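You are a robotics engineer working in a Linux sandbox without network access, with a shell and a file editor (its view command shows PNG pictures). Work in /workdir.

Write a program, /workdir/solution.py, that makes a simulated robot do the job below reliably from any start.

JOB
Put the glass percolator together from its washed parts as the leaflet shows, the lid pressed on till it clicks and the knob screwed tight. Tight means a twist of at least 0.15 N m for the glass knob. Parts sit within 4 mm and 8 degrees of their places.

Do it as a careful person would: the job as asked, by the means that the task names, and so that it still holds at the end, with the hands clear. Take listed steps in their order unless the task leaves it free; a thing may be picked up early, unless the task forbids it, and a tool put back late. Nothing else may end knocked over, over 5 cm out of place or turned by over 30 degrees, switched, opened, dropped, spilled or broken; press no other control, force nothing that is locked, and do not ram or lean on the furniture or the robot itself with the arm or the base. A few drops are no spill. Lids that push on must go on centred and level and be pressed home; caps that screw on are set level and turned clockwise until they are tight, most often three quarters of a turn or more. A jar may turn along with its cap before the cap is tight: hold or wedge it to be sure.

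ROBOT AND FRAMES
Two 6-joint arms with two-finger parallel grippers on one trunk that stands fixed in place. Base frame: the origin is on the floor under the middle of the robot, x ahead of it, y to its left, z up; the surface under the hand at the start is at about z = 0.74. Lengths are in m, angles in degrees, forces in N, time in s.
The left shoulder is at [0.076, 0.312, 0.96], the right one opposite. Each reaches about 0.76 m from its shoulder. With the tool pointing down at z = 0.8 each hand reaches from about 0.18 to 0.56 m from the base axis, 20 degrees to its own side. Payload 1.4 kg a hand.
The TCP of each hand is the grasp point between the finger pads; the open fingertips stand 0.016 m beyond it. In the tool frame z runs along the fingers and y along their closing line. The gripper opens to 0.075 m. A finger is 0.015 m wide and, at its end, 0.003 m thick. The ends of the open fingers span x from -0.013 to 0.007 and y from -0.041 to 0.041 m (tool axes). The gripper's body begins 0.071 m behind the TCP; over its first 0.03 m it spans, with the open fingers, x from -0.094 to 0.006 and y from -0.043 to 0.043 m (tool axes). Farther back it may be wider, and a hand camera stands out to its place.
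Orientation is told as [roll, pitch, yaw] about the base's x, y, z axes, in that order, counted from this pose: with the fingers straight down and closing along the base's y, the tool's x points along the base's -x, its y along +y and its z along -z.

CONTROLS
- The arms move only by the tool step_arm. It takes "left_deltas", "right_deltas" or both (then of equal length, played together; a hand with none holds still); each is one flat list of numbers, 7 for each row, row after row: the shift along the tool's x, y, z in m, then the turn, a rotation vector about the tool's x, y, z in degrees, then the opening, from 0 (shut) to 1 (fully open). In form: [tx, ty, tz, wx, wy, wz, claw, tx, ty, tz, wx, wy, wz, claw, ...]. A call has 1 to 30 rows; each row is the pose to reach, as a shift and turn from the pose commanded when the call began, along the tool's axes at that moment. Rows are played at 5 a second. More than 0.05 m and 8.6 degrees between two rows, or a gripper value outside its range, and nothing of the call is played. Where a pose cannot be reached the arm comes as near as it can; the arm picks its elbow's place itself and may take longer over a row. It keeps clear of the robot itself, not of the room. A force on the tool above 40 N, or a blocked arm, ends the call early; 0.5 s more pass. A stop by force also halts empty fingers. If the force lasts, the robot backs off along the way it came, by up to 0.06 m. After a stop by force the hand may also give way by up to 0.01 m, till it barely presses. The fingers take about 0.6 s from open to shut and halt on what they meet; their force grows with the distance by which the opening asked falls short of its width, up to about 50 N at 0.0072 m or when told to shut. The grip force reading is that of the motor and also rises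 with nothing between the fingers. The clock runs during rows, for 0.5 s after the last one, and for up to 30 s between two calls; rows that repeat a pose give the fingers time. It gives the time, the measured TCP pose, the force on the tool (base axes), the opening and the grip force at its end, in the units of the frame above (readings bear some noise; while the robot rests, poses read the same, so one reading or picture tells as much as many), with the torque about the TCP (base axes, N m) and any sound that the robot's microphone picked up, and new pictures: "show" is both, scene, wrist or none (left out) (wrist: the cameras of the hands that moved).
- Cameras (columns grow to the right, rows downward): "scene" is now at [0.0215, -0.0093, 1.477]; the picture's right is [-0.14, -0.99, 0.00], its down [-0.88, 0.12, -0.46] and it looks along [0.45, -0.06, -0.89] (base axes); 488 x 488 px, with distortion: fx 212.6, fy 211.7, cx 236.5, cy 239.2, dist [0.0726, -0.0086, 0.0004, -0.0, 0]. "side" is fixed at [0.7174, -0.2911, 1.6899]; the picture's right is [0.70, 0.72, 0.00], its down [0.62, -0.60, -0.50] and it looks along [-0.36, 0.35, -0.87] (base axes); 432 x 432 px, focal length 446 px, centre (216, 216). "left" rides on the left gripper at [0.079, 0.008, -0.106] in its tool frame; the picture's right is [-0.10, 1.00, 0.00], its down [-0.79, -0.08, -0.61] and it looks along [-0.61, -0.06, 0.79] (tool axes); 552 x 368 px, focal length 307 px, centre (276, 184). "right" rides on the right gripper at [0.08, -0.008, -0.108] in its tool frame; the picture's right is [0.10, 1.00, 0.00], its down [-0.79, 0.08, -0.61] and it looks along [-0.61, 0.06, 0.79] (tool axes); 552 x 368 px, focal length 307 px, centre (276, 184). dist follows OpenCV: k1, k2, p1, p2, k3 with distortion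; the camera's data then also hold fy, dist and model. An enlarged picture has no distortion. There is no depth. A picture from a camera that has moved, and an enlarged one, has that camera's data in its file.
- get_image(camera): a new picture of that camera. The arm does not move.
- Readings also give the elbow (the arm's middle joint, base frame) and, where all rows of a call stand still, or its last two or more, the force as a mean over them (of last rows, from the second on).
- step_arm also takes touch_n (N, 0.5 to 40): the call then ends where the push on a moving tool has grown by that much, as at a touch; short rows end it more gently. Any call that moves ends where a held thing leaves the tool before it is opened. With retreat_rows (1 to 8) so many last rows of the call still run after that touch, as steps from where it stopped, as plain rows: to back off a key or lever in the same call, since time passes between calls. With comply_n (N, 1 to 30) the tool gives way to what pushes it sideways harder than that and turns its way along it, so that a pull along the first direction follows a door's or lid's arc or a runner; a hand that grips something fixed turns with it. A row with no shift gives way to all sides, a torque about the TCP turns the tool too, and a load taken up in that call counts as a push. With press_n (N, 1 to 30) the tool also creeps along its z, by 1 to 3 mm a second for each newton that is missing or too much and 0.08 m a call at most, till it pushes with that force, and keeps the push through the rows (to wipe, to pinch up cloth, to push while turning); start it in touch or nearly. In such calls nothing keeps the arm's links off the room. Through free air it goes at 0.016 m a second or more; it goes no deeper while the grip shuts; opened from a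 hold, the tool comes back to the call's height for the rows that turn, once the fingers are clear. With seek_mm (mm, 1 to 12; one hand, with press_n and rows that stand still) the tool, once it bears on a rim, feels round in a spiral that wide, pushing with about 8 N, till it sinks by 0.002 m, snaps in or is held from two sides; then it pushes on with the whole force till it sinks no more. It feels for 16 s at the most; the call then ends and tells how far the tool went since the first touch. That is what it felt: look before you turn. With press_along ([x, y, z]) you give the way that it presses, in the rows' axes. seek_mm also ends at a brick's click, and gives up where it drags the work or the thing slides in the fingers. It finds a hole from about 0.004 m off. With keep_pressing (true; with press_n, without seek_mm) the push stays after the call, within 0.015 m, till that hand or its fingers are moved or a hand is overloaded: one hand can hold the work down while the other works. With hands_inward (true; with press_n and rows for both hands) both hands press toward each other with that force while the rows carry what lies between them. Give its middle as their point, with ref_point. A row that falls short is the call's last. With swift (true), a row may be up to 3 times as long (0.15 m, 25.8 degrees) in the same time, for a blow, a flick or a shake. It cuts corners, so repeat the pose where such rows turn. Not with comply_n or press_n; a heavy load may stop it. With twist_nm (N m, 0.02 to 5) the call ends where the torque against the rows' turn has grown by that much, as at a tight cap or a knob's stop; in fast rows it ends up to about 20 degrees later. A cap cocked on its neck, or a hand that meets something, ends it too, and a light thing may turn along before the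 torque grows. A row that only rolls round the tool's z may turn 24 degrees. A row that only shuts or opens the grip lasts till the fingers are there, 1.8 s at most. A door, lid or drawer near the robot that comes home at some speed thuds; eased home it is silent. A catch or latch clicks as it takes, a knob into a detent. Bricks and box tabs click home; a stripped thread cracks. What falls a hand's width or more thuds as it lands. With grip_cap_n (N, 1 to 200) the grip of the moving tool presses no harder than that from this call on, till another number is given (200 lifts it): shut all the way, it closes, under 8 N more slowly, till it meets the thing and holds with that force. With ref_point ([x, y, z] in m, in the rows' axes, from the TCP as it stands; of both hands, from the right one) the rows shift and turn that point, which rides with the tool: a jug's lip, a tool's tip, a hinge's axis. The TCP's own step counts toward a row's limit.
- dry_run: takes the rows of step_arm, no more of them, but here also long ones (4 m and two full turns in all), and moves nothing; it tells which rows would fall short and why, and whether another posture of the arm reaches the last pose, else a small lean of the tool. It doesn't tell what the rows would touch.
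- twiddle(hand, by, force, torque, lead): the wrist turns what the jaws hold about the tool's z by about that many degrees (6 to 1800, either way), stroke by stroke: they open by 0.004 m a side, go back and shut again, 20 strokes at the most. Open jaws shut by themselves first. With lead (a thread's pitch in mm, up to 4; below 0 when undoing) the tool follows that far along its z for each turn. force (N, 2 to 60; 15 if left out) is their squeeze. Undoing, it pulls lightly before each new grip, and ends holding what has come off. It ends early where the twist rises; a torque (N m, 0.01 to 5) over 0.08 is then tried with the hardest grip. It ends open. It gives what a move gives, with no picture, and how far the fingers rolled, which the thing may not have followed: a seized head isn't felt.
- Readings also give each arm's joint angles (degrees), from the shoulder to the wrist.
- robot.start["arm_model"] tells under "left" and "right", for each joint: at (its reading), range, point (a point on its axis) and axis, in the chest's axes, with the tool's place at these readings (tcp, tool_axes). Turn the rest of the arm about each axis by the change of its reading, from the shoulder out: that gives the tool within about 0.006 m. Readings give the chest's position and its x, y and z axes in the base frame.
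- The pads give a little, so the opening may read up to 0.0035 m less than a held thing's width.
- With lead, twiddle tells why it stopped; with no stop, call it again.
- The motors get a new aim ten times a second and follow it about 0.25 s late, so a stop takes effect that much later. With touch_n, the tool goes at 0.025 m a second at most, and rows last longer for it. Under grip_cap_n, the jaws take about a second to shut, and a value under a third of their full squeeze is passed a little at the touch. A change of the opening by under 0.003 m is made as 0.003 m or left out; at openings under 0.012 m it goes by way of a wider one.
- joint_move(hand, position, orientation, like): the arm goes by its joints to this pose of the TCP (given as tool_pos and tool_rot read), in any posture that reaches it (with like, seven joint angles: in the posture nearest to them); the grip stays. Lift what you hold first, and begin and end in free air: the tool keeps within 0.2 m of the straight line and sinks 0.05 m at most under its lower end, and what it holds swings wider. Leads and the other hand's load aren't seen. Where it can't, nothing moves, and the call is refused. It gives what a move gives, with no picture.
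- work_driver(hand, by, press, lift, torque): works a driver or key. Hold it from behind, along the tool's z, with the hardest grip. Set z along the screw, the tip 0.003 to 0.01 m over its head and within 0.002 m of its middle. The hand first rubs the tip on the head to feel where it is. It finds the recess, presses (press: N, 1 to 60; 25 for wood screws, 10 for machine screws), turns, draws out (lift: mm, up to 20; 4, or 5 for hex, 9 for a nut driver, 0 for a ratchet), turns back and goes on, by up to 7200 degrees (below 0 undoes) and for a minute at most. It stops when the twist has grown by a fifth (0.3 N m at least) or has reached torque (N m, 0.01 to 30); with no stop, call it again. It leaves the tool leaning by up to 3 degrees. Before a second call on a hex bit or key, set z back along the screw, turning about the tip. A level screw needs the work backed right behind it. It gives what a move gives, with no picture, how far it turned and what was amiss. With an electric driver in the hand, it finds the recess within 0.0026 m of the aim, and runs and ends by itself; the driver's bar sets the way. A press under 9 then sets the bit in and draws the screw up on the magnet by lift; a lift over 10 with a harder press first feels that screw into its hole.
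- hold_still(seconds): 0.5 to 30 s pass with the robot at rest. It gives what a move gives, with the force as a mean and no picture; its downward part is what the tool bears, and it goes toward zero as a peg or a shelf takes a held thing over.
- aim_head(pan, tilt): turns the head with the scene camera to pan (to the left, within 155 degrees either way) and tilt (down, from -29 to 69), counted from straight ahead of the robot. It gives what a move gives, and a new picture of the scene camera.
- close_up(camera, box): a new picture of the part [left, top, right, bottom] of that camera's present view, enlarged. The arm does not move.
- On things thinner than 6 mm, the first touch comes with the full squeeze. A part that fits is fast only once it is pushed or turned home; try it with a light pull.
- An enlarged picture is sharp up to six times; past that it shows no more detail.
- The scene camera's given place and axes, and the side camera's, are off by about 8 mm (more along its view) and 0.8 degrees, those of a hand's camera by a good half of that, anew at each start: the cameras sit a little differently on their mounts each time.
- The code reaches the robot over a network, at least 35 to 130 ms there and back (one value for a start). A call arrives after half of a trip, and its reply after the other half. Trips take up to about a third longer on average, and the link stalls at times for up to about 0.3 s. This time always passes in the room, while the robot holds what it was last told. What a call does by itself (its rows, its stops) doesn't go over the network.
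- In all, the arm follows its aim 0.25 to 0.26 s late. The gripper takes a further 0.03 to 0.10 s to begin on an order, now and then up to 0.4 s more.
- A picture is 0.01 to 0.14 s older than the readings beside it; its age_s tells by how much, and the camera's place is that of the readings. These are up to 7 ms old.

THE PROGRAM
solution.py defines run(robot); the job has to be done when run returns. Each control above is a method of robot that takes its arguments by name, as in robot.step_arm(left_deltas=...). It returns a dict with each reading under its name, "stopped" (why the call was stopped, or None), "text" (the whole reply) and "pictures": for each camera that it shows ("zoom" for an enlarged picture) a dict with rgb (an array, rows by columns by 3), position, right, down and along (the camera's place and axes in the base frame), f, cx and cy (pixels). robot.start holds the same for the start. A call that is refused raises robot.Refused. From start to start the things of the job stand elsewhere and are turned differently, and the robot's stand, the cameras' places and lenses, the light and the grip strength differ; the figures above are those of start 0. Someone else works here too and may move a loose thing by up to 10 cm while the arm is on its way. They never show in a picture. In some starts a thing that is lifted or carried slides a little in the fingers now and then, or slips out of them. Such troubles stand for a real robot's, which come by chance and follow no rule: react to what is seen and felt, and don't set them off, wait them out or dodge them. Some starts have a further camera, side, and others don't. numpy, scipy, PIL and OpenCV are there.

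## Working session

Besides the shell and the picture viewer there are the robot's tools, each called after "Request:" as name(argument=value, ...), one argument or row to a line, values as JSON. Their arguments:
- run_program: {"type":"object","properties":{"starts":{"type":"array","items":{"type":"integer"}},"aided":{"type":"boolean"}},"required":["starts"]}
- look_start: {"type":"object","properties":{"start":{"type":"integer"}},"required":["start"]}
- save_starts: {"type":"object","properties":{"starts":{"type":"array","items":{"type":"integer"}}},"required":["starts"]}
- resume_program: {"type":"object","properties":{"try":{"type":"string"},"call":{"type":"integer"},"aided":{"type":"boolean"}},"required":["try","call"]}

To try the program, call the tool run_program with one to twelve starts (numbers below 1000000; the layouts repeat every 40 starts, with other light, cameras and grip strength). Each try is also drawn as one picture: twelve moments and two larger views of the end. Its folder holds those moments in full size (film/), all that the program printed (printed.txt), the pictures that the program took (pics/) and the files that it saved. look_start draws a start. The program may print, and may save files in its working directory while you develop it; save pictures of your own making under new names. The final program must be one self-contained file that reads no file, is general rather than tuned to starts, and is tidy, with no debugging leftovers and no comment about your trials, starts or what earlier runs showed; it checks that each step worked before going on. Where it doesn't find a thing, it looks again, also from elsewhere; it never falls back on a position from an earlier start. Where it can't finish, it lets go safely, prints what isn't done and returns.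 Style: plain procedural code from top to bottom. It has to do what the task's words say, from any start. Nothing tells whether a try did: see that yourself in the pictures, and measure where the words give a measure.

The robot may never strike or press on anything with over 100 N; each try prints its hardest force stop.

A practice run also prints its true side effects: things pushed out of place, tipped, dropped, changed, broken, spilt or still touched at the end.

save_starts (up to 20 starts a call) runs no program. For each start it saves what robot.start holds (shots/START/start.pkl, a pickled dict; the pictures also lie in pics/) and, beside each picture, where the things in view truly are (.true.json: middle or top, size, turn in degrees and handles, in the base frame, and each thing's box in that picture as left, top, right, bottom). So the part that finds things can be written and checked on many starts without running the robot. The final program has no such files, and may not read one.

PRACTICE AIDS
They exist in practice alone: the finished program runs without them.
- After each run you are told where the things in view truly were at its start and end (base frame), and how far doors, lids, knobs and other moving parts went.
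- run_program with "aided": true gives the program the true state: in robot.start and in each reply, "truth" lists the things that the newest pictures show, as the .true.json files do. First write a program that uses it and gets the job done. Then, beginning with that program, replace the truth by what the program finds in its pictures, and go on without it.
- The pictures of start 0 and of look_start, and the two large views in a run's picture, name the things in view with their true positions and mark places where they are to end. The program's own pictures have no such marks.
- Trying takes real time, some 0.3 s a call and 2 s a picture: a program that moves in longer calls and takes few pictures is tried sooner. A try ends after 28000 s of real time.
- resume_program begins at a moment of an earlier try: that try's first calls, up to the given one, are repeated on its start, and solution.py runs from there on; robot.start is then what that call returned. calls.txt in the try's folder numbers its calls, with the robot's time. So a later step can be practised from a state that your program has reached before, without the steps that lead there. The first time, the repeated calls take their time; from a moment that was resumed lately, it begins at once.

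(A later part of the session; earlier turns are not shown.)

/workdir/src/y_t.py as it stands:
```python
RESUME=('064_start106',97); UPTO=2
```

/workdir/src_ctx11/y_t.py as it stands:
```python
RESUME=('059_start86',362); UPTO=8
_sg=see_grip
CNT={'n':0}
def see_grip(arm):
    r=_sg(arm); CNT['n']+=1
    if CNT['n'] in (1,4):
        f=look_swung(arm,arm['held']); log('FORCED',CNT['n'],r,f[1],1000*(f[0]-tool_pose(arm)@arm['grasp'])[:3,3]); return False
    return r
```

```bash
cd /workdir; echo "RESUME=('064_start106',98); UPTO=2" > src/y_t.py; dev/b.sh x_dev.py y_t.py; grep -n STATE runs/064_start106/log.txt | head -20; grep -n STATE runs/064_start126/log.txt | head -20; cat src/x_dev.py
```

```text
3:STATE 8 pump stem
38:STATE 98 basket spring
121:STATE 365 brass collar
151:STATE 434 coffee basket
177:STATE 480 mesh filter
213:STATE 537 spreader plate
247:STATE 626 pot lid
270:STATE 667 sealing ring
303:STATE 728 glass knob
3:STATE 8 pump stem
24:STATE 63 basket spring
47:STATE 108 brass collar
84:STATE 174 coffee basket
107:STATE 219 mesh filter
131:STATE 258 spreader plate
154:STATE 296 pot lid
177:STATE 343 sealing ring
203:STATE 401 glass knob


import pickle, time
LOGF=open('log.txt','w')
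def log(*a): print(*a,file=LOGF,flush=True)
class Jpg(list):
    def append(s,x): list.append(s,(x[0],cv2.imencode('.jpg',x[1][...,::1])[1]))
PICS=Jpg(); TR={}; T0=time.time(); W={}
np.set_printoptions(precision=2,suppress=True,linewidth=200)
def truth(cam='scene'):
    r=W['robot'].get_image(camera=cam)
    for t in r.get('truth',[]):
        o=TR.get(t['name'])
        if o and t['name']!=W.get('name') and t['name'] not in W['world']['stack'] and np.linalg.norm(np.subtract(o['centre'],t['centre']))>0.004: log('  MOVED',W['robot'].n,t['name'],o['centre'],t['centre'],o['yaw'],t['yaw'],t['tilt'])
        TR[t['name']]=t
    return r
def tpose(n):
    t=TR[n]; c=np.array(t['centre']); c[2]=t['foot_top_z'][0]
    if n==POT: c-=0.0118*level(t['yaw'])
    return frame(turn(UP*np.radians(t['yaw'])),c)
def note(what,name,**kw):
    s=' '.join('%s=%s'%(k,np.round(1.0*v,2)) for k,v in kw.items())
    if what not in('line','route','stroke') and (what!='twist' or kw['extra']>0.06 or kw['by']<13):
        arm=W['arm']; r=truth(arm['hand']); PICS.append((what+' '+name,r['pictures'][arm['hand']]['rgb']))
        if name in TR:
            t=TR[name]; s+=' true-pot %s z %.0f tilt %s'%(1000*(tpose(name)-tpose(POT))[:2,3],1000*(t['foot_top_z'][0]-TABLE),t['tilt'])
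        if arm['held']:
            h=tool_pose(arm)@arm['grasp']; s+=' | bel %s'%(1000*(h-W['world']['parts'][POT])[:3,3])
        s+=' F %s'%arm['force'].round(0)
        if name==KNOB and KNOB in TR: s+=' yaws %s'%[TR[n]['yaw'] for n in (KNOB,LID,POT)]
        if what=='twist': PICS.pop()
    elif what=='twist': return
    log(' ',W['robot'].n,what,name.split()[1],s)
def overlay(m,pose,pic):
    pts,uv,normal,seen=outline(m,pose,pic); seen&=in_view(pic,pts,uv); im=(255*(pic["rgb"]/255.)**0.8).astype(np.uint8)
    if seen.any():
        off,st=edge_offsets(pic,uv[seen],normal[seen],2)
        for (u,v),o,s in zip(uv[seen],off,st): cv2.circle(im,(int(u*16),int(v*16)),18,(0,255,0) if s>0.4 and abs(o)<1 else (255,0,255),-1,cv2.LINE_AA,4)
    return im
_snap=snap
def snap(arm,*a):
    W['pic']=_snap(arm,*a); return W['pic']
_look=look
def look(arm,name,pose,aside,solids=()):
    r=_look(arm,name,pose,aside,solids); PICS.append(('%s %.2f'%(name,r[1]),overlay(MODELS[name],r[0],W['pic'])))
    if VERB: log('   look',name,'s%.2f'%r[1],'d',1000*carry(r[0]-pose,MODELS[name]['at'].mean(0)),'tilt',np.degrees(r[0][:2,2]))
    return r
_ss=see_stacked
def see_stacked(world,arm,name,*a):
    s=_ss(world,arm,name,*a); p=world['stack'][name]; PICS.append(('in %s %.2f'%(name,s),overlay(MODELS[name],world['parts'][POT]@p,W['pic'])))
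    if VERB: log('   stacked',name,'s%.2f'%s,'top',1000*world['parts'][POT][:3,:3]@carry(p,UP*SIZE[name][1]),'z %.1f'%(p[2,3]*1000),'tilt',np.degrees(p[:2,2]))
    return s
_nw=new_world
def new_world(robot):
    if RESUME: return restore(robot)
    W['robot']=robot; world=_nw(robot); W['world']=world; W['arm']=world['arms']['left']
    for t in robot.start.get('truth',[]): TR[t['name']]=t
    return world
_fm=find_mount
def find_mount(arm):
    if not RESUME: log('mount',round(_fm(arm),2))
_tiles=head_tiles
def head_tiles(robot):
    t=_tiles(robot); truth(); W['ns']=W.get('ns',0)+1
    pickle.dump(([{k:p[k] for k in ('rgb','camera','f','centre','free')} for p in t],dict(TR)),open('tiles.pkl' if W['ns']==1 and not RESUME else 'again%d.pkl'%W['ns'],'wb')); return t
_fa=from_above
def from_above(tiles,table=None):
    p=_fa(tiles,table)
    if table is not None:
        W['nh']=W.get('nh',0)+1; pickle.dump(([{k:p[k] for k in ('rgb','camera','f','centre','free')} for p in tiles],dict(TR),table),open('hand%d.pkl'%W['nh'],'wb')); log('  hand view',W['robot'].n,p['camera'][:3,3])
    return p
_lt=look_tipped
def look_tipped(arm,name,at,aside):
    r=_lt(arm,name,at,aside); PICS.append(('tipped %s %.2f'%(name,r[1]),overlay(MODELS[name],r[0],W['pic']))); log('  tipped',name,'s%.2f'%r[1],'at',r[0][:3,3]*1000,'axis',r[0][:3,2]); return r
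_ls=look_swung
def look_swung(arm,name):
    r=_ls(arm,name); PICS.append(('swung %s %.2f'%(name,r[1]),overlay(MODELS[name],r[0],W['pic']))); log('  swung',name,'s%.2f'%r[1],'axis',r[0][:3,2]); return r
_survey=survey
def survey(world):
    _survey(world); log('survey',{n.split()[1]:(1000*(p-tpose(n))[:3,3]).round().tolist() for n,p in world['parts'].items() if n in TR})
_travel=travel
def travel(world,arm,*a):
    if 'park' not in [f.name for f in __import__('traceback').extract_stack()]: W['arm']=arm
    _travel(world,arm,*a)
_pick=pick
def pick(world,arm,name,*a):
    r=_pick(world,arm,name,*a)
    if r: note('picked',name,grasp=arm['grasp'][:3,3]*1000,open=arm['opening']*1000,pitch=held_pitch(arm),roll=np.degrees(arm['grasp'][1,2]))
    return r
_back=back_off
def back_off(world):
    if world['parts'] and world['stale']: note('trouble',W['name'])
    _back(world)
class Count:
    def __init__(s,r): s.r=r; s.n=0; s.start=r.start; s.Refused=r.Refused
    def __getattr__(s,k):
        f=getattr(s.r,k)
        def g(**kw):
            s.n+=1; out=f(**kw)
            if k!='close_up' and k!='get_image' and (out.get('stopped') or re.search('click|thud|crack|sound|hear|reach',out['text'])): log('  !!',s.n,out.get('stopped'),re.findall('.*(?:click|thud|crack|sound|hear|reach).*',out['text']))
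            return out
        return g
import re, traceback
MOVES=open('moves.txt','w')
_send=send
def send(arm,aims,gap=None,**o):
    try: _send(arm,aims,gap,**o)
    finally:
        a=np.array(aims); st=[f.name for f in traceback.extract_stack()][-5:-1]
        MOVES.write('%d %s %s n%d aim %s q %s tcp %s F %s sag %s\n'%(W['robot'].n,arm['hand'][0],'>'.join(st),len(a),a[max(0,len(a)-2)],arm['q'],(1000*tool_pose(arm)[:3,3]).round(1),arm['force'].round(0),arm['sag'])); MOVES.flush()
def save(tag):
    w=W['world']; w['robot']=None
    for a in w['arms'].values(): a['robot']=None; a['reply']={k:v for k,v in a['reply'].items() if k!='pictures'}
    pickle.dump((w,TR,W.get('arm',{}).get('hand'),W.get('yaw')),open('state_%d.pkl'%W['robot'].n,'wb')); log('STATE',W['robot'].n,tag)
    for a in w['arms'].values(): a['robot']=W['robot']
    w['robot']=W['robot']
def restore(robot):
    import glob
    w,tr,hand,yaw=pickle.load(open(sorted(glob.glob('/workdir/runs/%s*/state_%d.pkl'%RESUME))[0],'rb')); TR.update(tr); robot.n=RESUME[1]
    w['robot']=robot; W.update(robot=robot,world=w,arm=w['arms'].get(hand,{}),yaw=yaw)
    w.setdefault('failed',[]); w.setdefault('handled',None); w.setdefault('over pot',None); w.setdefault('stale',False)
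    for a in w['arms'].values(): a['robot']=robot; a.setdefault('adrift',False); a.setdefault('slipped',False); a.setdefault('idle',[]); a.setdefault('stiff',[])
    for h,a in w['arms'].items():
        if 'at first' not in a:
            b=dict(a,error=np.zeros(11),drift=np.eye(4)); b['error'][7]=-1.0; b['doubt']=np.diag(np.square([0.7, 0.3, 0.3, 2.0, 1.3, 2.0, 0.25, 0.5, 25, 25, 15]))
            at = np.r_[b["base"][:2] * 0.7 + [0.36, 0], 0.8]; e = error_effect(b, inverse(b, frame(attitude(0, -20), at))[0], at)[:3]
            correct(b, e, [0, 0, -3.7] - e @ b["error"], np.diag(np.square([16, 16, 4]))); a['at first']=b['error'],b['doubt']
    if FIX: FIX(w,robot)
    return w
_print=print
def print(*a,**k):
    if not str(a[0]).startswith('fitted'): _print(*a,**k)
    if not k: log('PRINT',W['robot'].n,*a)
_fs=finish_step
def finish_step(world,name):
    if name in world['stack'] and name!=KNOB: return
    if ORDER.index(name)>=UPTO: raise Trouble('upto')
    W['name']=name; save(name); _fs(world,name)
_run=run
def run(robot):
    try:
        _run(Count(robot)); truth(); print('END %.0fs'%(time.time()-T0),[(n.split()[1],round(1000*(TR[n]['foot_top_z'][0]-TABLE)),TR[n]['tilt']) for n in ORDER if n in TR])
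    finally:
        for a in W['world']['arms'].values(): log(a['hand'],'err',a['error'],'kick',a['kick'].ravel())
        pickle.dump(list(PICS),open('pics.pkl','wb')); log('peak MB',__import__('resource').getrusage(0).ru_maxrss//1024)
UPTO=9; VERB=True; RESUME=None; FIX=None
```

```bash
cd /workdir; cat src/a_head.py src/k_main.py src/f_survey.py
```

```text
"""Put the glass percolator together.

The head camera finds the parts. Each part is then picked and set in its place under the eye of the hand's
own camera, which fits edge models of the parts to its pictures. Lengths are in m and angles in degrees,
except in the edge models, which are written in mm. Poses are 4 x 4 frames in the base frame; a part's own
frame has its origin in the middle of its underside and z along its axis.
"""
import cv2
import numpy as np
from scipy.spatial import ConvexHull
from scipy.spatial.transform import Rotation

TABLE = 0.74
UP = np.array([0.0, 0.0, 1.0])
DOWN = np.diag([-1.0, 1.0, -1.0])
HANDS = ("left", "right")
FULL_GAP = 0.075

POT, STEM, SPRING, COLLAR = "percolator pot", "pump stem", "basket spring", "brass collar"
BASKET, FILTER, PLATE, LID = "coffee basket", "mesh filter", "spreader plate", "pot lid"
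RING, KNOB = "sealing ring", "glass knob"
ORDER = (STEM, SPRING, COLLAR, BASKET, FILTER, PLATE, LID, RING, KNOB)

# Outer radius and height of each part.
SIZE = {POT: (0.046, 0.133), STEM: (0.028, 0.142), SPRING: (0.007, 0.018), COLLAR: (0.010, 0.009),
        BASKET: (0.030, 0.036), FILTER: (0.0265, 0.020), PLATE: (0.030, 0.015), LID: (0.046, 0.032),
        RING: (0.020, 0.004), KNOB: (0.019, 0.028)}


class Trouble(Exception):
    """A step did not work out."""


# ---------------------------------------------------------------- geometry

def unit(v):
    return v / np.linalg.norm(v, axis=-1, keepdims=True)


def turn(vector):
    return Rotation.from_rotvec(vector).as_matrix()


def turn_of(rot):
    return Rotation.from_matrix(rot).as_rotvec()


def frame(rot, pos):
    out = np.zeros(np.broadcast_shapes(np.shape(rot)[:-2], np.shape(pos)[:-1]) + (4, 4))
    out[..., :3, :3], out[..., :3, 3], out[..., 3, 3] = rot, pos, 1
    return out


def upright(pos):
    return frame(np.eye(3), pos)


def shifted(pose, by):
    return frame(pose[..., :3, :3], pose[..., :3, 3] + by)


def carry(pose, points):
    return points @ np.swapaxes(pose[..., :3, :3], -1, -2) + (pose[:3, 3] if pose.ndim == 2 else pose[..., None, :3, 3])


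def swing(a, b):
    """The smallest rotation that takes direction a to direction b."""
    cross = np.cross(a, b)
    return turn(unit(cross + 1e-12) * np.arctan2(np.linalg.norm(cross), a @ b))


def angle_between(a, b):
    return np.degrees(np.arctan2(np.linalg.norm(np.cross(a, b)), a @ b))


def attitude(yaw, pitch, roll=0.0):
    angles = np.stack(np.broadcast_arrays(roll, pitch, yaw), -1)
    rots = Rotation.from_euler("xyz", angles.reshape(-1, 3), degrees=True).as_matrix()
    return rots.reshape(angles.shape + (3,)) @ DOWN


def heading(v):
    return np.degrees(np.arctan2(v[..., 1], v[..., 0]))


def level(yaw):
    return np.stack([np.cos(np.radians(yaw)), np.sin(np.radians(yaw)), 0.0 * yaw], -1)



# ---------------------------------------------------------------- the job

MOST_TROUBLES = 12


def back_off(world):
    """Bring both hands up clear of the work, and note it if a part has left the fingers."""
    for arm in world["arms"].values():
        if arm["adrift"]:
            take_up_aim(arm)
            world["margin"] += 0.003
        if not arm["held"] and arm["gap"] < arm["opening"] - 0.002:
            set_gap(arm, arm["opening"] + 0.01)
        centres, radii = body_balls(arm, joints(arm), arm["opening"], load(arm))
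        by = TABLE + 0.18 - (centres[:, 2] - radii).min()
        if by > 0:
            goal = shifted(tool_pose(arm), stand_off(None, tool_pose(arm)[:3, 3]) * [1, 1, 0])
            rises = inverse(arm, shifted(goal, np.outer(np.linspace(0, by, 9)[1:], UP)), joints(arm), 1.0)[0]
            glide(arm, rises, pace=0.5)
        if arm["adrift"]:
            take_up_aim(arm)
            arm["adrift"] = False
        if arm["held"] and arm["opening"] < SHUT:
            let_go(arm, 0.03)


def search_areas(world):
    """The patches of the table to search, each with an arm and poses for it to look from. First come the places that
    the head camera cannot see: behind the pot, and along the robot's own body."""
    for arm in world["arms"].values() if POT in world["parts"] else ():
        middle = pot_axis(world) * [1.26, 1.26, 1]
        out = heading(middle - arm["base"])
        goals = [frame(turn(level(out - 90) * np.radians(lean)) @ attitude(out + yaw, 0),
                       middle + 0.22 * UP - lean / 220 * level(out) - 0.04 * level(out + yaw))
                 for lean in (0, 20, 35) for yaw in (0, 40, -40, 80, -80)]
        yield arm, goals, middle + 0.04 * level(np.array([180, 120, 240, 60, 300, 0]) + out)
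    for x in (0.155, 0.38):
        for y in (0.16, 0.44, -0.16, -0.44):
            goals = [frame(attitude(0, pitch), [x + ahead, y, 0.94]) for pitch in (15, 0) for ahead in (0.07, 0.1)]
            corners = np.array([[x + dx, y + dy, TABLE] for dy in (-0.15, 0, 0.15) for dx in (0, 0.13)])
            yield world["arms"]["left" if y > 0 else "right"], goals, corners


def hand_views(world):
    """Look at the table with the hands, patch by patch."""
    table = world["table"].copy()
    edge, last = np.rint((VIEW_HIGH[0] - np.array([0.26, 0.152])) * VIEW_SCALE).astype(int)
    table[edge:last] = table[edge]
    for arm, goals, corners in search_areas(world):
        gap = None if arm["held"] else 0.01
        try:
            view = vantage(world, arm, goals, corners, 0, gap or arm["opening"])
        except Trouble:
            continue
        park(world, arm["other"])
        travel(world, arm, view, gap)
        tiles = [snap(arm, points, 0.03) for points in (corners[:4], corners[2:], corners + [0.13, 0, 0])]
        yield from_above(tiles, table)


def fell_into_place(world, name):
    """Look whether a part that has left the fingers above the pot has ended up where it belongs."""
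    costs = place_costs(world, name)
    arm = world["arms"][min(costs, key=lambda hand: costs[hand].min())]
    park(world, arm["other"])
    come_to_pot(world, arm, [frame(attitude(*viewpoint(world, arm, name)), pot_axis(world, 0.21))], 0.05)
    world["stack"][name] = upright(UP * PLACE[name][2])
    if in_place(world, arm, name):
        world["parts"].pop(name, None)
        return True
    del world["stack"][name]
    if name in world["parts"]:
        world["over pot"] = None
    return False


def search(world, name):
    """Find a part that the head camera does not show: it may be hidden."""
    spots = []
    for pic in hand_views(world):
        if POT in world["parts"]:
            pic["table"] &= cv2.dilate(covered(pic, POT, world["parts"][POT]), disc(0.015)) == 0
        found, taken = find_parts(world, pic, loose_parts(world))
        if name in found:
            spots = [found[name]]
            break
        spots += [upright(at) for at in odd_spots(world, pic, taken, name)[:1]]
    if not spots:
        world["not at"] = []
        raise Trouble("the %s is nowhere to be seen" % name)
    world["parts"][name] = spots[0]
    world["rough"].add(name)


def set_aside(world, arm):
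    """Set the held part down on the table, where it will be easy to take again."""
    name, pitch = arm["held"], np.clip(held_pitch(arm), PITCHES[0], PITCHES[-1])
    put_down(world, arm, *best_spot(world, arm, name, pitch, *rate_spots(world, name, tool_pose(arm)[:3, 3]))[1])


def advance(world, name, anew):
    """Make the next move with this part: into the pot, or first to a better place on the table.
    With anew, a part that is still in the hand is set down to be gripped afresh."""
    for arm in world["arms"].values():
        if arm["held"]:
            pitch = held_pitch(arm)
            askew = abs(arm["grasp"][1, 2]) > 0.25 or not -45 < pitch < -5
            awkward = anew or askew or best_place(world, arm, name, pitch)[1] > 6
            return set_aside(world, arm) if awkward else place(world, arm, name)
    lost = name not in world["parts"] or name in world["rough"]
    if lost and name == world["over pot"] != LID and fell_into_place(world, name):
        return
    if name not in world["parts"]:
        return search(world, name)
    move = route(world, name)
    if move is None:
        return drag(world, name)
    arm, yaw, pitch, goal = move
    park(world, arm["other"])
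    if not pick(world, arm, name, yaw, pitch):
        return
    if goal:
        return put_down(world, arm, *goal)
    return set_aside(world, arm) if arm["slipped"] else place(world, arm, name)


def recover(world):
    """Back off and look at everything again. A part that has slipped is first set down, before it falls."""
    back_off(world)
    for arm in world["arms"].values():
        slipped, arm["slipped"] = arm["slipped"], False
        if slipped and arm["held"]:
            set_aside(world, arm)
    survey(world)
    world["stale"] = False


def finish_step(world, name):
    """Go on with one part till it is in its place. After any trouble, begin with a fresh look."""
    troubles = 0
    for _ in range(3 * MOST_TROUBLES):
        try:
            if world["stale"]:
                recover(world)
            if POT not in world["parts"]:
                search(world, POT)
            if name not in world["stack"]:
                advance(world, name, troubles % 2 == 0)
            if name in world["stack"]:
                return screw_knob(world) if name == KNOB else None
        except (Trouble, ValueError, world["robot"].Refused) as trouble:
            print("%s: %s" % (name, trouble))
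            troubles, world["stale"] = troubles + 1, True
            if name == RING:
                # The ring counts only once it has been seen to lie flat.
                world["stack"].pop(RING, None)
            if troubles == MOST_TROUBLES:
                break
    raise Trouble("the %s could not be fitted" % name)


def clear_hands(world):
    """Set down what is still held, and fold both arms away."""
    for _ in range(3):
        try:
            back_off(world)
            for arm in world["arms"].values():
                if arm["held"]:
                    set_aside(world, arm)
            for arm in world["arms"].values():
                park(world, arm)
            return
        except (Trouble, ValueError, world["robot"].Refused) as trouble:
            print("while clearing the hands: %s" % trouble)


def new_world(robot):
    """All that is known of the work. parts holds the poses of the pot and the loose parts, and stack those of the
    fitted parts in the pot's frame; rough names the parts whose place is only guessed."""
    arms = {hand: new_arm(robot, hand) for hand in HANDS}
    for hand, other in zip(HANDS, HANDS[::-1]):
        arms[hand]["other"] = arms[other]
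    for arm in arms.values():
        ready_arm(arm)
    return {"robot": robot, "arms": arms, "parts": {}, "stack": {}, "rough": set(), "boxes": [], "board": None,
            "spots": np.zeros((0, 3)), "not at": [], "failed": [], "handled": None, "over pot": None,
            "margin": 0.016, "stale": True}


def run(robot):
    world, to_do = new_world(robot), list(ORDER)
    try:
        for arm in world["arms"].values():
            find_mount(arm)
        while to_do:
            finish_step(world, to_do[0])
            print("fitted: the %s" % to_do.pop(0))
    except Trouble as trouble:
        print("giving up: %s" % trouble)
    clear_hands(world)
    print("not done: " + ", ".join(to_do) if to_do else "The percolator is put together.")


# ---------------------------------------------------------------- finding the parts with the head camera

VIEW_LOW, VIEW_HIGH, VIEW_SCALE = np.array([0.10, -0.76]), np.array([0.92, 0.76]), 1300


def head_tile(robot, shot, corners):
    """An enlarged picture from the head camera that takes in these points."""
    x = project({"camera": camera_of(shot), "f": 1, "centre": 0}, corners)[0]
    k1, k2, _, _, k3 = shot.get("dist", np.zeros(5))
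    r2 = (x ** 2).sum(1, keepdims=True)
    uv = x * shot["f"] * (1 + k1 * r2 + k2 * r2 ** 2 + k3 * r2 ** 3) + [shot["cx"], shot["cy"]]
    size = np.array(shot["rgb"].shape[1::-1])
    half = size * np.clip((np.ptp(uv, axis=0) / size).max() + 0.01, 0.17, 0.99) / 2
    middle = np.clip((uv.min(0) + uv.max(0)) / 2, half, size - half)
    return prepare(robot.close_up(camera="scene", box=np.r_[middle - half, middle + half].tolist())["pictures"]["zoom"])


def head_tiles(robot):
    """Enlarged pictures of the whole table."""
    shot = robot.aim_head(pan=0, tilt=60)["pictures"]["scene"]
    xs, ys = (VIEW_LOW[0], 0.46, VIEW_HIGH[0]), np.linspace(VIEW_LOW[1], VIEW_HIGH[1], 5)
    return [head_tile(robot, shot, np.array([[x, y, TABLE] for x in xs[i:i + 2] for y in ys[j:j + 2]]))
            for i in range(2) for j in range(4)]


def from_above(tiles, table=None):
    """Join pictures that were taken from one place into one that looks straight down on the table.
    The table's extent is found in it unless that is given."""
    eye = tiles[0]["camera"][:3, 3]
    size = tuple(np.rint((VIEW_HIGH - VIEW_LOW) * VIEW_SCALE).astype(int)[::-1].tolist())
    cy, cx = (VIEW_HIGH - eye[:2]) * VIEW_SCALE + 0.5
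    rays = np.c_[[0, -1 / VIEW_SCALE, 0], [-1 / VIEW_SCALE, 0, 0], np.r_[VIEW_HIGH, TABLE] - eye]
    rgb, best = np.zeros(size[::-1] + (3,), np.uint8), np.zeros(size[::-1], np.float32)
    for tile in tiles:
        warp = np.c_[tile["f"] * np.eye(3, 2), np.r_[tile["centre"], 1]] @ tile["camera"][:3, :3].T @ rays
        depth = cv2.distanceTransform(np.pad(tile["free"][1:-1, 1:-1], 1).astype(np.uint8), cv2.DIST_C, 3)
        inside = cv2.warpPerspective(depth, warp, size, flags=cv2.WARP_INVERSE_MAP)
        warped = cv2.warpPerspective(tile["rgb"], warp, size, flags=cv2.WARP_INVERSE_MAP | cv2.INTER_CUBIC)
        rgb[inside > best] = warped[inside > best]
        best = np.maximum(best, inside)
    pic = prepare({"rgb": rgb, "position": eye, "right": [0, -1, 0], "down": [-1, 0, 0], "along": -UP,
                   "f": VIEW_SCALE * (eye[2] - TABLE), "cx": cx, "cy": cy})
    pic["free"] = cv2.erode((best > 0).astype(np.uint8), disc(0.003)) > 0
    slopes = np.hypot(pic["gx"][::3, ::3], pic["gy"][::3, ::3])[pic["free"][::3, ::3]]
    pic["grain"] = float(np.median(slopes.sum(1))) * 0.7
    see_table(pic)
    if table is not None:
        pic["table"] = table & pic["free"]
    return pic


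def disc(radius):
    return cv2.getStructuringElement(cv2.MORPH_ELLIPSE, (2 * int(radius * VIEW_SCALE) + 1,) * 2)


def blobs(mask, least):
    """The connected patches of a mask that are larger than so many square metres, the largest first."""
    _, labels, stats, _ = cv2.connectedComponentsWithStats(mask.astype(np.uint8))
    return [labels == k for k in 1 + np.argsort(-stats[1:, 4]) if stats[k, 4] > least * VIEW_SCALE ** 2]


def pixels(mask):
    return np.argwhere(mask)[:, ::-1].astype(np.int32)


def value_at(image, pic, points):
    uv = np.clip(np.rint(project(pic, points)[0]).astype(int), 0, np.array(image.shape[1::-1]) - 1)
    return image[uv[..., 1], uv[..., 0]]


def see_table(pic):
    """Mark in the picture what has the table's colour, how much warmer in colour the rest is, how full of edges it is,
    and the table's extent."""
    slope = np.hypot(pic["gx"][..., 0], pic["gy"][..., 0])
    pic["busy"] = np.minimum(slope / (0.04 * pic["lab"][..., 0] + 3 * pic["grain"]), 1)
    lab = cv2.GaussianBlur(pic["lab"], (0, 0), 1.0)
    hue = lab[..., 1:] / (lab[..., :1] + 8)
    middle = np.array([[x, y, TABLE] for x in np.linspace(0.2, 0.6, 20) for y in np.linspace(-0.45, 0.45, 20)])
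    samples = value_at(hue, pic, middle)[value_at(pic["free"], pic, middle)]
    alike = (np.linalg.norm(samples[:, None] - samples, axis=2) < 0.04) * np.linalg.norm(samples, axis=1)
    own = np.median(samples[alike[alike.sum(1).argmax()] > 0], axis=0)
    pic["warm"] = hue[..., 0] - own[0]
    pic["bare"] = pic["free"] & (np.linalg.norm(hue - own, axis=2) < max(0.45 * np.linalg.norm(own), 0.04))
    bare = cv2.morphologyEx(pic["bare"].astype(np.uint8), cv2.MORPH_OPEN, disc(0.006))
    patches = blobs(bare, 0.004)
    hull = cv2.convexHull(pixels(patches[0])[::7]) if patches else np.zeros((3, 2), np.int32)
    pic["table"] = cv2.fillConvexPoly(np.zeros_like(bare), hull, 1) > 0


def standing_things(pic):
    """Boxes for the leaflet and other large things at the back, from the line where each meets the table."""
    other = cv2.morphologyEx((pic["table"] & ~pic["bare"]).astype(np.uint8), cv2.MORPH_CLOSE, disc(0.004))
    boxes, eye = [], pic["camera"][:3, 3] * [1, 1, 0]
    border = cv2.erode(pic["table"].astype(np.uint8), disc(0.005), borderValue=0) == 0
    for blob in blobs(cv2.morphologyEx(other, cv2.MORPH_OPEN, disc(0.036)), 0.004):
        points = onto_plane(pic, pixels(blob)[::5], TABLE)
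        island = blob.sum() < 0.011 * VIEW_SCALE ** 2 and not (blob & border).any()
        if island or np.hypot(*points[:, :2].T).max() < 0.78:
            continue
        bearing, distance = np.rint(2 * heading(points - eye)), np.hypot(*(points - eye)[:, :2].T)
        front = np.array([points[bearing == b][distance[bearing == b].argmin()] for b in np.unique(bearing)])
        backs = level(heading(front.mean(0)) + np.arange(-50, 50.1, 0.5))
        depth = backs @ front.T
        votes = (np.abs(depth[..., None] - depth[:, None]) < 0.003).sum(2)
        k, i = np.unravel_index(votes.argmax(), votes.shape)
        along = np.cross(UP, backs[k])
        span = front[np.abs(depth[k] - depth[k, i]) < 0.04] @ along
        lean = turn(along * np.radians(18 if np.ptp(span) > 0.25 else 0))
        pose = frame(lean @ np.c_[backs[k], along, UP], backs[k] * depth[k, i] + UP * TABLE)
        boxes.append((pose, np.array([0, span.min() - 0.015, -0.02]), np.array([0.15, span.max() + 0.015, 0.29])))
        pic["table"] &= cv2.dilate(blob.astype(np.uint8), disc(0.008)) == 0
    return boxes


def find_board(pic):
    """The wooden board's pose, or None. A part of it may be hidden under the robot."""
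    wood = cv2.morphologyEx(((pic["warm"] > 0.27) & pic["table"]).astype(np.uint8), cv2.MORPH_OPEN, disc(0.003))
    votes = (wood - 1.0 * pic["bare"])[::3, ::3].astype(np.float32)
    across = np.arange(-42, 43) * 3 / VIEW_SCALE
    offsets = np.dstack(np.broadcast_arrays(-across[:, None], -across, 0))
    best = 0.0015 * (VIEW_SCALE / 3) ** 2, None
    for yaw in np.arange(0, 180, 3.0):
        shape = (np.abs(offsets @ level(yaw)) < 0.087) & (np.abs(offsets @ level(yaw + 90)) < 0.033)
        match = cv2.filter2D(votes, -1, shape.astype(np.float32), borderType=cv2.BORDER_CONSTANT)
        _, score, _, uv = cv2.minMaxLoc(match)
        if score > best[0]:
            middle = onto_plane(pic, np.array(uv) * 3, TABLE + 0.011) - UP * 0.011
            best = score, frame(turn(UP * np.radians(yaw)), middle)
    return best[1]


def rests_on(world, name, at):
    """The height of what a part at this point stands on: the table, the board, or the board's blocks for the ring."""
    if world["board"] is None or name == POT:
        return TABLE
    x, y, _ = np.abs(carry(np.linalg.inv(world["board"]), at))
    if name == RING and np.hypot(x - BLOCKS, y) < 0.014:
        return TABLE + 0.020
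    return TABLE + 0.012 * (x < 0.085 and y < 0.032)


def candidates(world, pic, name):
    """Places in the picture where the upright part's edges fit, each with its score.
    A closed pot is found by its lid."""
    closed = name == POT and LID in world["stack"]
    m, lift, found = MODELS[LID if closed else name], UP * (PLACE[LID][2] if closed else 0.015 * (name == RING)), []
    step = 0.07 if SIZE[name][1] > 0.1 else 0.13
    for x in np.arange(VIEW_LOW[0] + step / 2, VIEW_HIGH[0] - 0.06, step):
        for y in np.arange(VIEW_LOW[1] + step / 2, VIEW_HIGH[1], step):
            middle = np.array([x, y, TABLE])
            if value_at(pic["table"], pic, middle + step / 2 * level(np.arange(0, 360, 45))).any():
                scale = project(pic, middle + lift + UP * m["at"][:, 2].mean())[1] / pic["f"]
                for score, shift in slide(m, upright(middle + lift), pic, int(step / 2 / scale) + 3, 1.3):
                    found.append((score, middle + pic["camera"][:3, :2] @ shift * scale))
    out = []
    for _, at in sorted(found, key=lambda x: -x[0]):
        inside = value_at(pic["table"], pic, np.array([at, at - level(0) * (SIZE[name][0] + 0.015)])).any()
        if len(out) < 8 and inside and all(np.linalg.norm(at - other) > 0.004 for _, other in out):
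            pose, score, _ = fit(m, upright(at + lift), [pic], (0.01, 0.01, 0.008, 0.7, 0.7, 0.01), spans=(4, 3, 2, 2))
            middle = m["at"][:, 2].mean() * UP
            uv, height = project(pic, carry(pose, middle))[0], middle[2] + lift[2] * closed
            ground = rests_on(world, name, onto_plane(pic, uv, TABLE + 0.01 + height))
            out.append((score, onto_plane(pic, uv, ground + height) - UP * height))
    return out


HANDLE = np.array([[52, 111], [62, 112], [72, 108], [79, 98], [82, 85], [82, 70], [81, 55]]) / 1000
SPOUT = np.array([[-48, 105], [-56, 118], [-64, 132]]) / 1000


def with_handle(pic, at):
    """The pot's pose, with x toward its black handle."""
    yaws = np.arange(0, 360, 3.0)
    points = at + level(yaws)[:, None] * HANDLE[:, :1] + UP * HANDLE[:, 1:]
    light = value_at(cv2.blur(pic["lab"][..., 0], (7, 7)), pic, points).mean(1)
    return frame(turn(UP * np.radians(yaws[light.argmin()])), at)


def covered(pic, name, pose):
    """How much the part covers each pixel of the picture: fully, or a little where it is the pot's glass."""
    mask = np.zeros(pic["free"].shape, np.float32)
    edge = np.rint(outline(MODELS[name], pose, pic)[1]).astype(np.int32)
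    height = MODELS[name]["at"][:, 2]
    if name == POT:
        base = project(pic, pose[:3, 3] + 0.046 * level(np.arange(0, 360, 20)))[0].astype(np.int32)
        cv2.fillConvexPoly(mask, cv2.convexHull(np.vstack([edge, base])), 0.25)
        lines = [project(pic, carry(pose, np.insert(path, 1, 0, axis=1)))[0].astype(np.int32)
                 for path in (HANDLE, SPOUT)]
        cv2.polylines(mask, lines, False, 1, 40)
        cv2.polylines(mask, [cv2.convexHull(edge[height > 0.13])], True, 1, 10)
        return mask
    for piece in (edge[height < 0.02], edge[height > 0.015]) if name == STEM else (edge,):
        cv2.fillConvexPoly(mask, cv2.convexHull(piece), 1)
    return cv2.dilate(mask, disc(0.0016))


def spring_pixels(pic, taken):
    """The spring is too fine to be found by its edges from afar: it is a small, steel-grey spot full of edges."""
    left = (taken < 1) & pic["table"]
    steel = ~pic["bare"] & (pic["warm"] > 0) & (pic["warm"] < 0.32)
    small, large = disc(0.0055), disc(0.0165)
    kernel = np.pad(small / small.sum(), (len(large) - len(small)) // 2) - 0.6 * large / large.sum()
    cues = [np.maximum(cv2.filter2D((left * cue).astype(np.float32), -1, kernel), 0) for cue in (steel, pic["busy"])]
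    score = np.sqrt(cues[0] * cues[1]) * (1 - taken) * cv2.erode(pic["table"].astype(np.uint8), disc(0.008))
    v, u = np.nonzero((score >= cv2.dilate(score, disc(0.012))) & (score > 0.4))
    return np.c_[u, v][np.argsort(-score[v, u])]


def ring_pixels(pic, taken):
    """The ring is the only red thing on the table."""
    red = (pic["lab"][..., 2] > 0.2 * pic["lab"][..., 0] + 2) & ~pic["bare"] & pic["table"] & (taken == 0)
    red = cv2.morphologyEx(red.astype(np.uint8), cv2.MORPH_CLOSE, disc(0.005))
    patches = [pixels(blob) for blob in blobs(red, 0.0001)]
    return [(uv.min(0) + uv.max(0)) / 2 for uv in patches if np.ptp(uv, axis=0).max() < 0.055 * VIEW_SCALE]


def island_pixels(world, pic, taken, name):
    """Patches on the table that nothing known accounts for and that are about as large as the part."""
    wood = np.zeros(taken.shape, np.uint8)
    if world["board"] is not None:
        corners = carry(world["board"], box_corners(BOARD) * [1.05, 1.15, 1])
        cv2.fillConvexPoly(wood, cv2.convexHull(project(pic, corners)[0].astype(np.int32)), 1)
    odd = ((pic["busy"] > 0.9) | ~pic["bare"] & (wood == 0)) & (cv2.dilate(taken, disc(0.003)) == 0)
    odd = cv2.morphologyEx(odd.astype(np.uint8), cv2.MORPH_CLOSE, disc(0.002))
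    odd = cv2.morphologyEx(odd, cv2.MORPH_OPEN, disc(0.004))
    area, found = np.pi * SIZE[name][0] ** 2, []
    for blob in blobs(odd, 0.3 * area):
        if pic["table"][blob].mean() > 0.95 and blob.sum() < 4 * area * VIEW_SCALE ** 2:
            depth = cv2.distanceTransform(blob.astype(np.uint8), cv2.DIST_L2, 3)
            found.append((abs(np.log(blob.sum() / area / VIEW_SCALE ** 2)), pixels(depth > 0.7 * depth.max()).mean(0)))
    return [uv for _, uv in sorted(found, key=lambda x: x[0])]


def odd_spots(world, pic, taken, name):
    """Places where the part may be, although its edges have not been made out there; the likeliest first."""
    if name == SPRING:
        uv = spring_pixels(pic, taken)
    elif name == RING:
        uv = ring_pixels(pic, taken)
    else:
        uv = island_pixels(world, pic, taken, name)
    spots = onto_plane(pic, np.reshape(uv, (-1, 2)), TABLE + (0.012 if name == RING else min(SIZE[name][1] / 2, 0.018)))
    return [np.r_[at[:2], rests_on(world, name, at)] for at in spots if misses(world, name, at) == 0 and at[0] < 0.76]


def misses(world, name, at):
    """How often a hand has looked for the part there in vain."""
    return sum(part == name and np.hypot(*(at - spot)[:2]) < 0.02 for part, spot in world["not at"])


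# The share of its edges that the head camera has to find for the part to count as seen.
SEEN = {POT: 0.35, STEM: 0.36, COLLAR: 0.52, BASKET: 0.5, FILTER: 0.55, PLATE: 0.5, LID: 0.37, RING: 0.5, KNOB: 0.3}


def find_parts(world, pic, names):
    """Give each of these parts the best place in the picture that no surer part has taken.
    Also gives how much of each pixel is accounted for by them."""
    places = [(score / SEEN[name], name, upright(at)) for name in names if name != SPRING
              for score, at in candidates(world, pic, name) if misses(world, name, at) < 2]
    found, taken = {}, np.zeros(pic["free"].shape, np.float32)
    for sureness, name, pose in sorted(places, key=lambda x: -x[0] - 10 * (x[1] == POT and x[0] > 1.3)):
        if sureness < 1 or name in found:
            continue
        pose = with_handle(pic, pose[:3, 3]) if name == POT else pose
        own = covered(pic, name, pose)
        apart = all(np.hypot(*(pose - there)[:2, 3]) > max(SIZE[name][0], SIZE[other][0])
                    for other, there in found.items())
        if apart and taken[own > 0].mean() < 0.7:
            found[name], taken = pose, np.maximum(taken, own)
            for part, there in world["stack"].items() if name == POT else ():
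                taken = np.maximum(taken, covered(pic, part, pose @ there))
    return found, taken


def loose_parts(world):
    """The pot, and the parts that are neither in it nor in a hand."""
    held = [arm["held"] for arm in world["arms"].values()]
    return [name for name in SIZE if name not in world["stack"] and name not in held]


def map_table(world, pic):
    """Note where everything is. A part whose edges are not made out is thought to be at the likeliest odd spot."""
    world["boxes"] = standing_things(pic)
    world["board"] = find_board(pic)
    world["parts"], taken = find_parts(world, pic, loose_parts(world))
    world["table"], world["rough"] = pic["table"], set()
    for name in sorted(set(loose_parts(world)) - set(world["parts"]), key=list(SIZE).index):
        for at in odd_spots(world, pic, taken, name)[:1]:
            world["parts"][name] = upright(at)
            world["rough"].add(name)
            taken = np.maximum(taken, covered(pic, name, upright(at)))
    grid = np.array([[x, y, TABLE] for x in np.arange(0.25, 0.6, 0.03) for y in np.arange(-0.48, 0.5, 0.03)])
    world["spots"] = grid[value_at(cv2.erode(pic["table"].astype(np.uint8), disc(0.05)), pic, grid) > 0]


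def survey(world):
    """Fold the arms away and find everything on the table."""
    for arm in world["arms"].values():
        park(world, arm)
    map_table(world, from_above(head_tiles(world["robot"])))
```

Request:
resume_program(
  try="runs/064_start106",
  call=98,
  aided=true,
)

```text
start 106: the program ran to its end; ended at 479 s after 186 calls; force stops 1, the hardest at 40 N; side effects: none; picture: runs/065_start106/film.png
truly, at the start (base frame, m): percolator pot middle [0.418, -0.256, 0.806], turned -165.0 degrees; pump stem middle [0.589, -0.025, 0.811], turned -157.0 degrees; basket spring middle [0.483, 0.242, 0.746], turned -133.0 degrees; brass collar middle [0.585, 0.163, 0.744], turned 14.0 degrees; coffee basket middle [0.484, -0.132, 0.758], turned 5.0 degrees; mesh filter middle [0.571, -0.214, 0.75], turned 29.0 degrees; spreader plate middle [0.514, 0.212, 0.748], turned -95.0 degrees; sealing ring middle [0.35, 0.129, 0.762], turned -89.0 degrees; pot lid middle [0.44, -0.452, 0.756], turned -6.0 degrees; glass knob middle [0.582, -0.384, 0.754], turned -16.0 degrees; draining board middle [0.349, 0.179, 0.75], turned -89.0 degrees
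truly, at the end (base frame, m): percolator pot middle [0.372, -0.235, 0.806], turned -166.0 degrees; pump stem middle [0.384, -0.232, 0.815], turned -173.0 degrees; basket spring middle [0.385, -0.232, 0.811], turned 80.0 degrees; brass collar middle [0.585, 0.163, 0.744], turned 14.0 degrees; coffee basket middle [0.484, -0.132, 0.758], turned 5.0 degrees; mesh filter middle [0.571, -0.214, 0.75], turned 29.0 degrees; spreader plate middle [0.514, 0.212, 0.748], turned -95.0 degrees; sealing ring middle [0.35, 0.129, 0.762], turned -89.0 degrees; pot lid middle [0.44, -0.452, 0.756], turned -6.0 degrees; glass knob middle [0.582, -0.384, 0.754], turned -16.0 degrees
basket spring: the left arm stopped: stopped in row 3 (left hand): the force on the tool passed its limit at 40 N (the readings are from after the stop); the commanded pose is now the measured one
giving up: upto
not done: brass collar, coffee basket, mesh filter, spreader plate, pot lid, sealing ring, glass knob
END 432s [('stem', 4, 0), ('spring', 62, 0), ('collar', 0, 0), ('basket', 0, 0), ('filter', 0, 0), ('plate', 0, 0), ('lid', 0, 0), ('ring', 20, 0), ('knob', 0, 0)]
```

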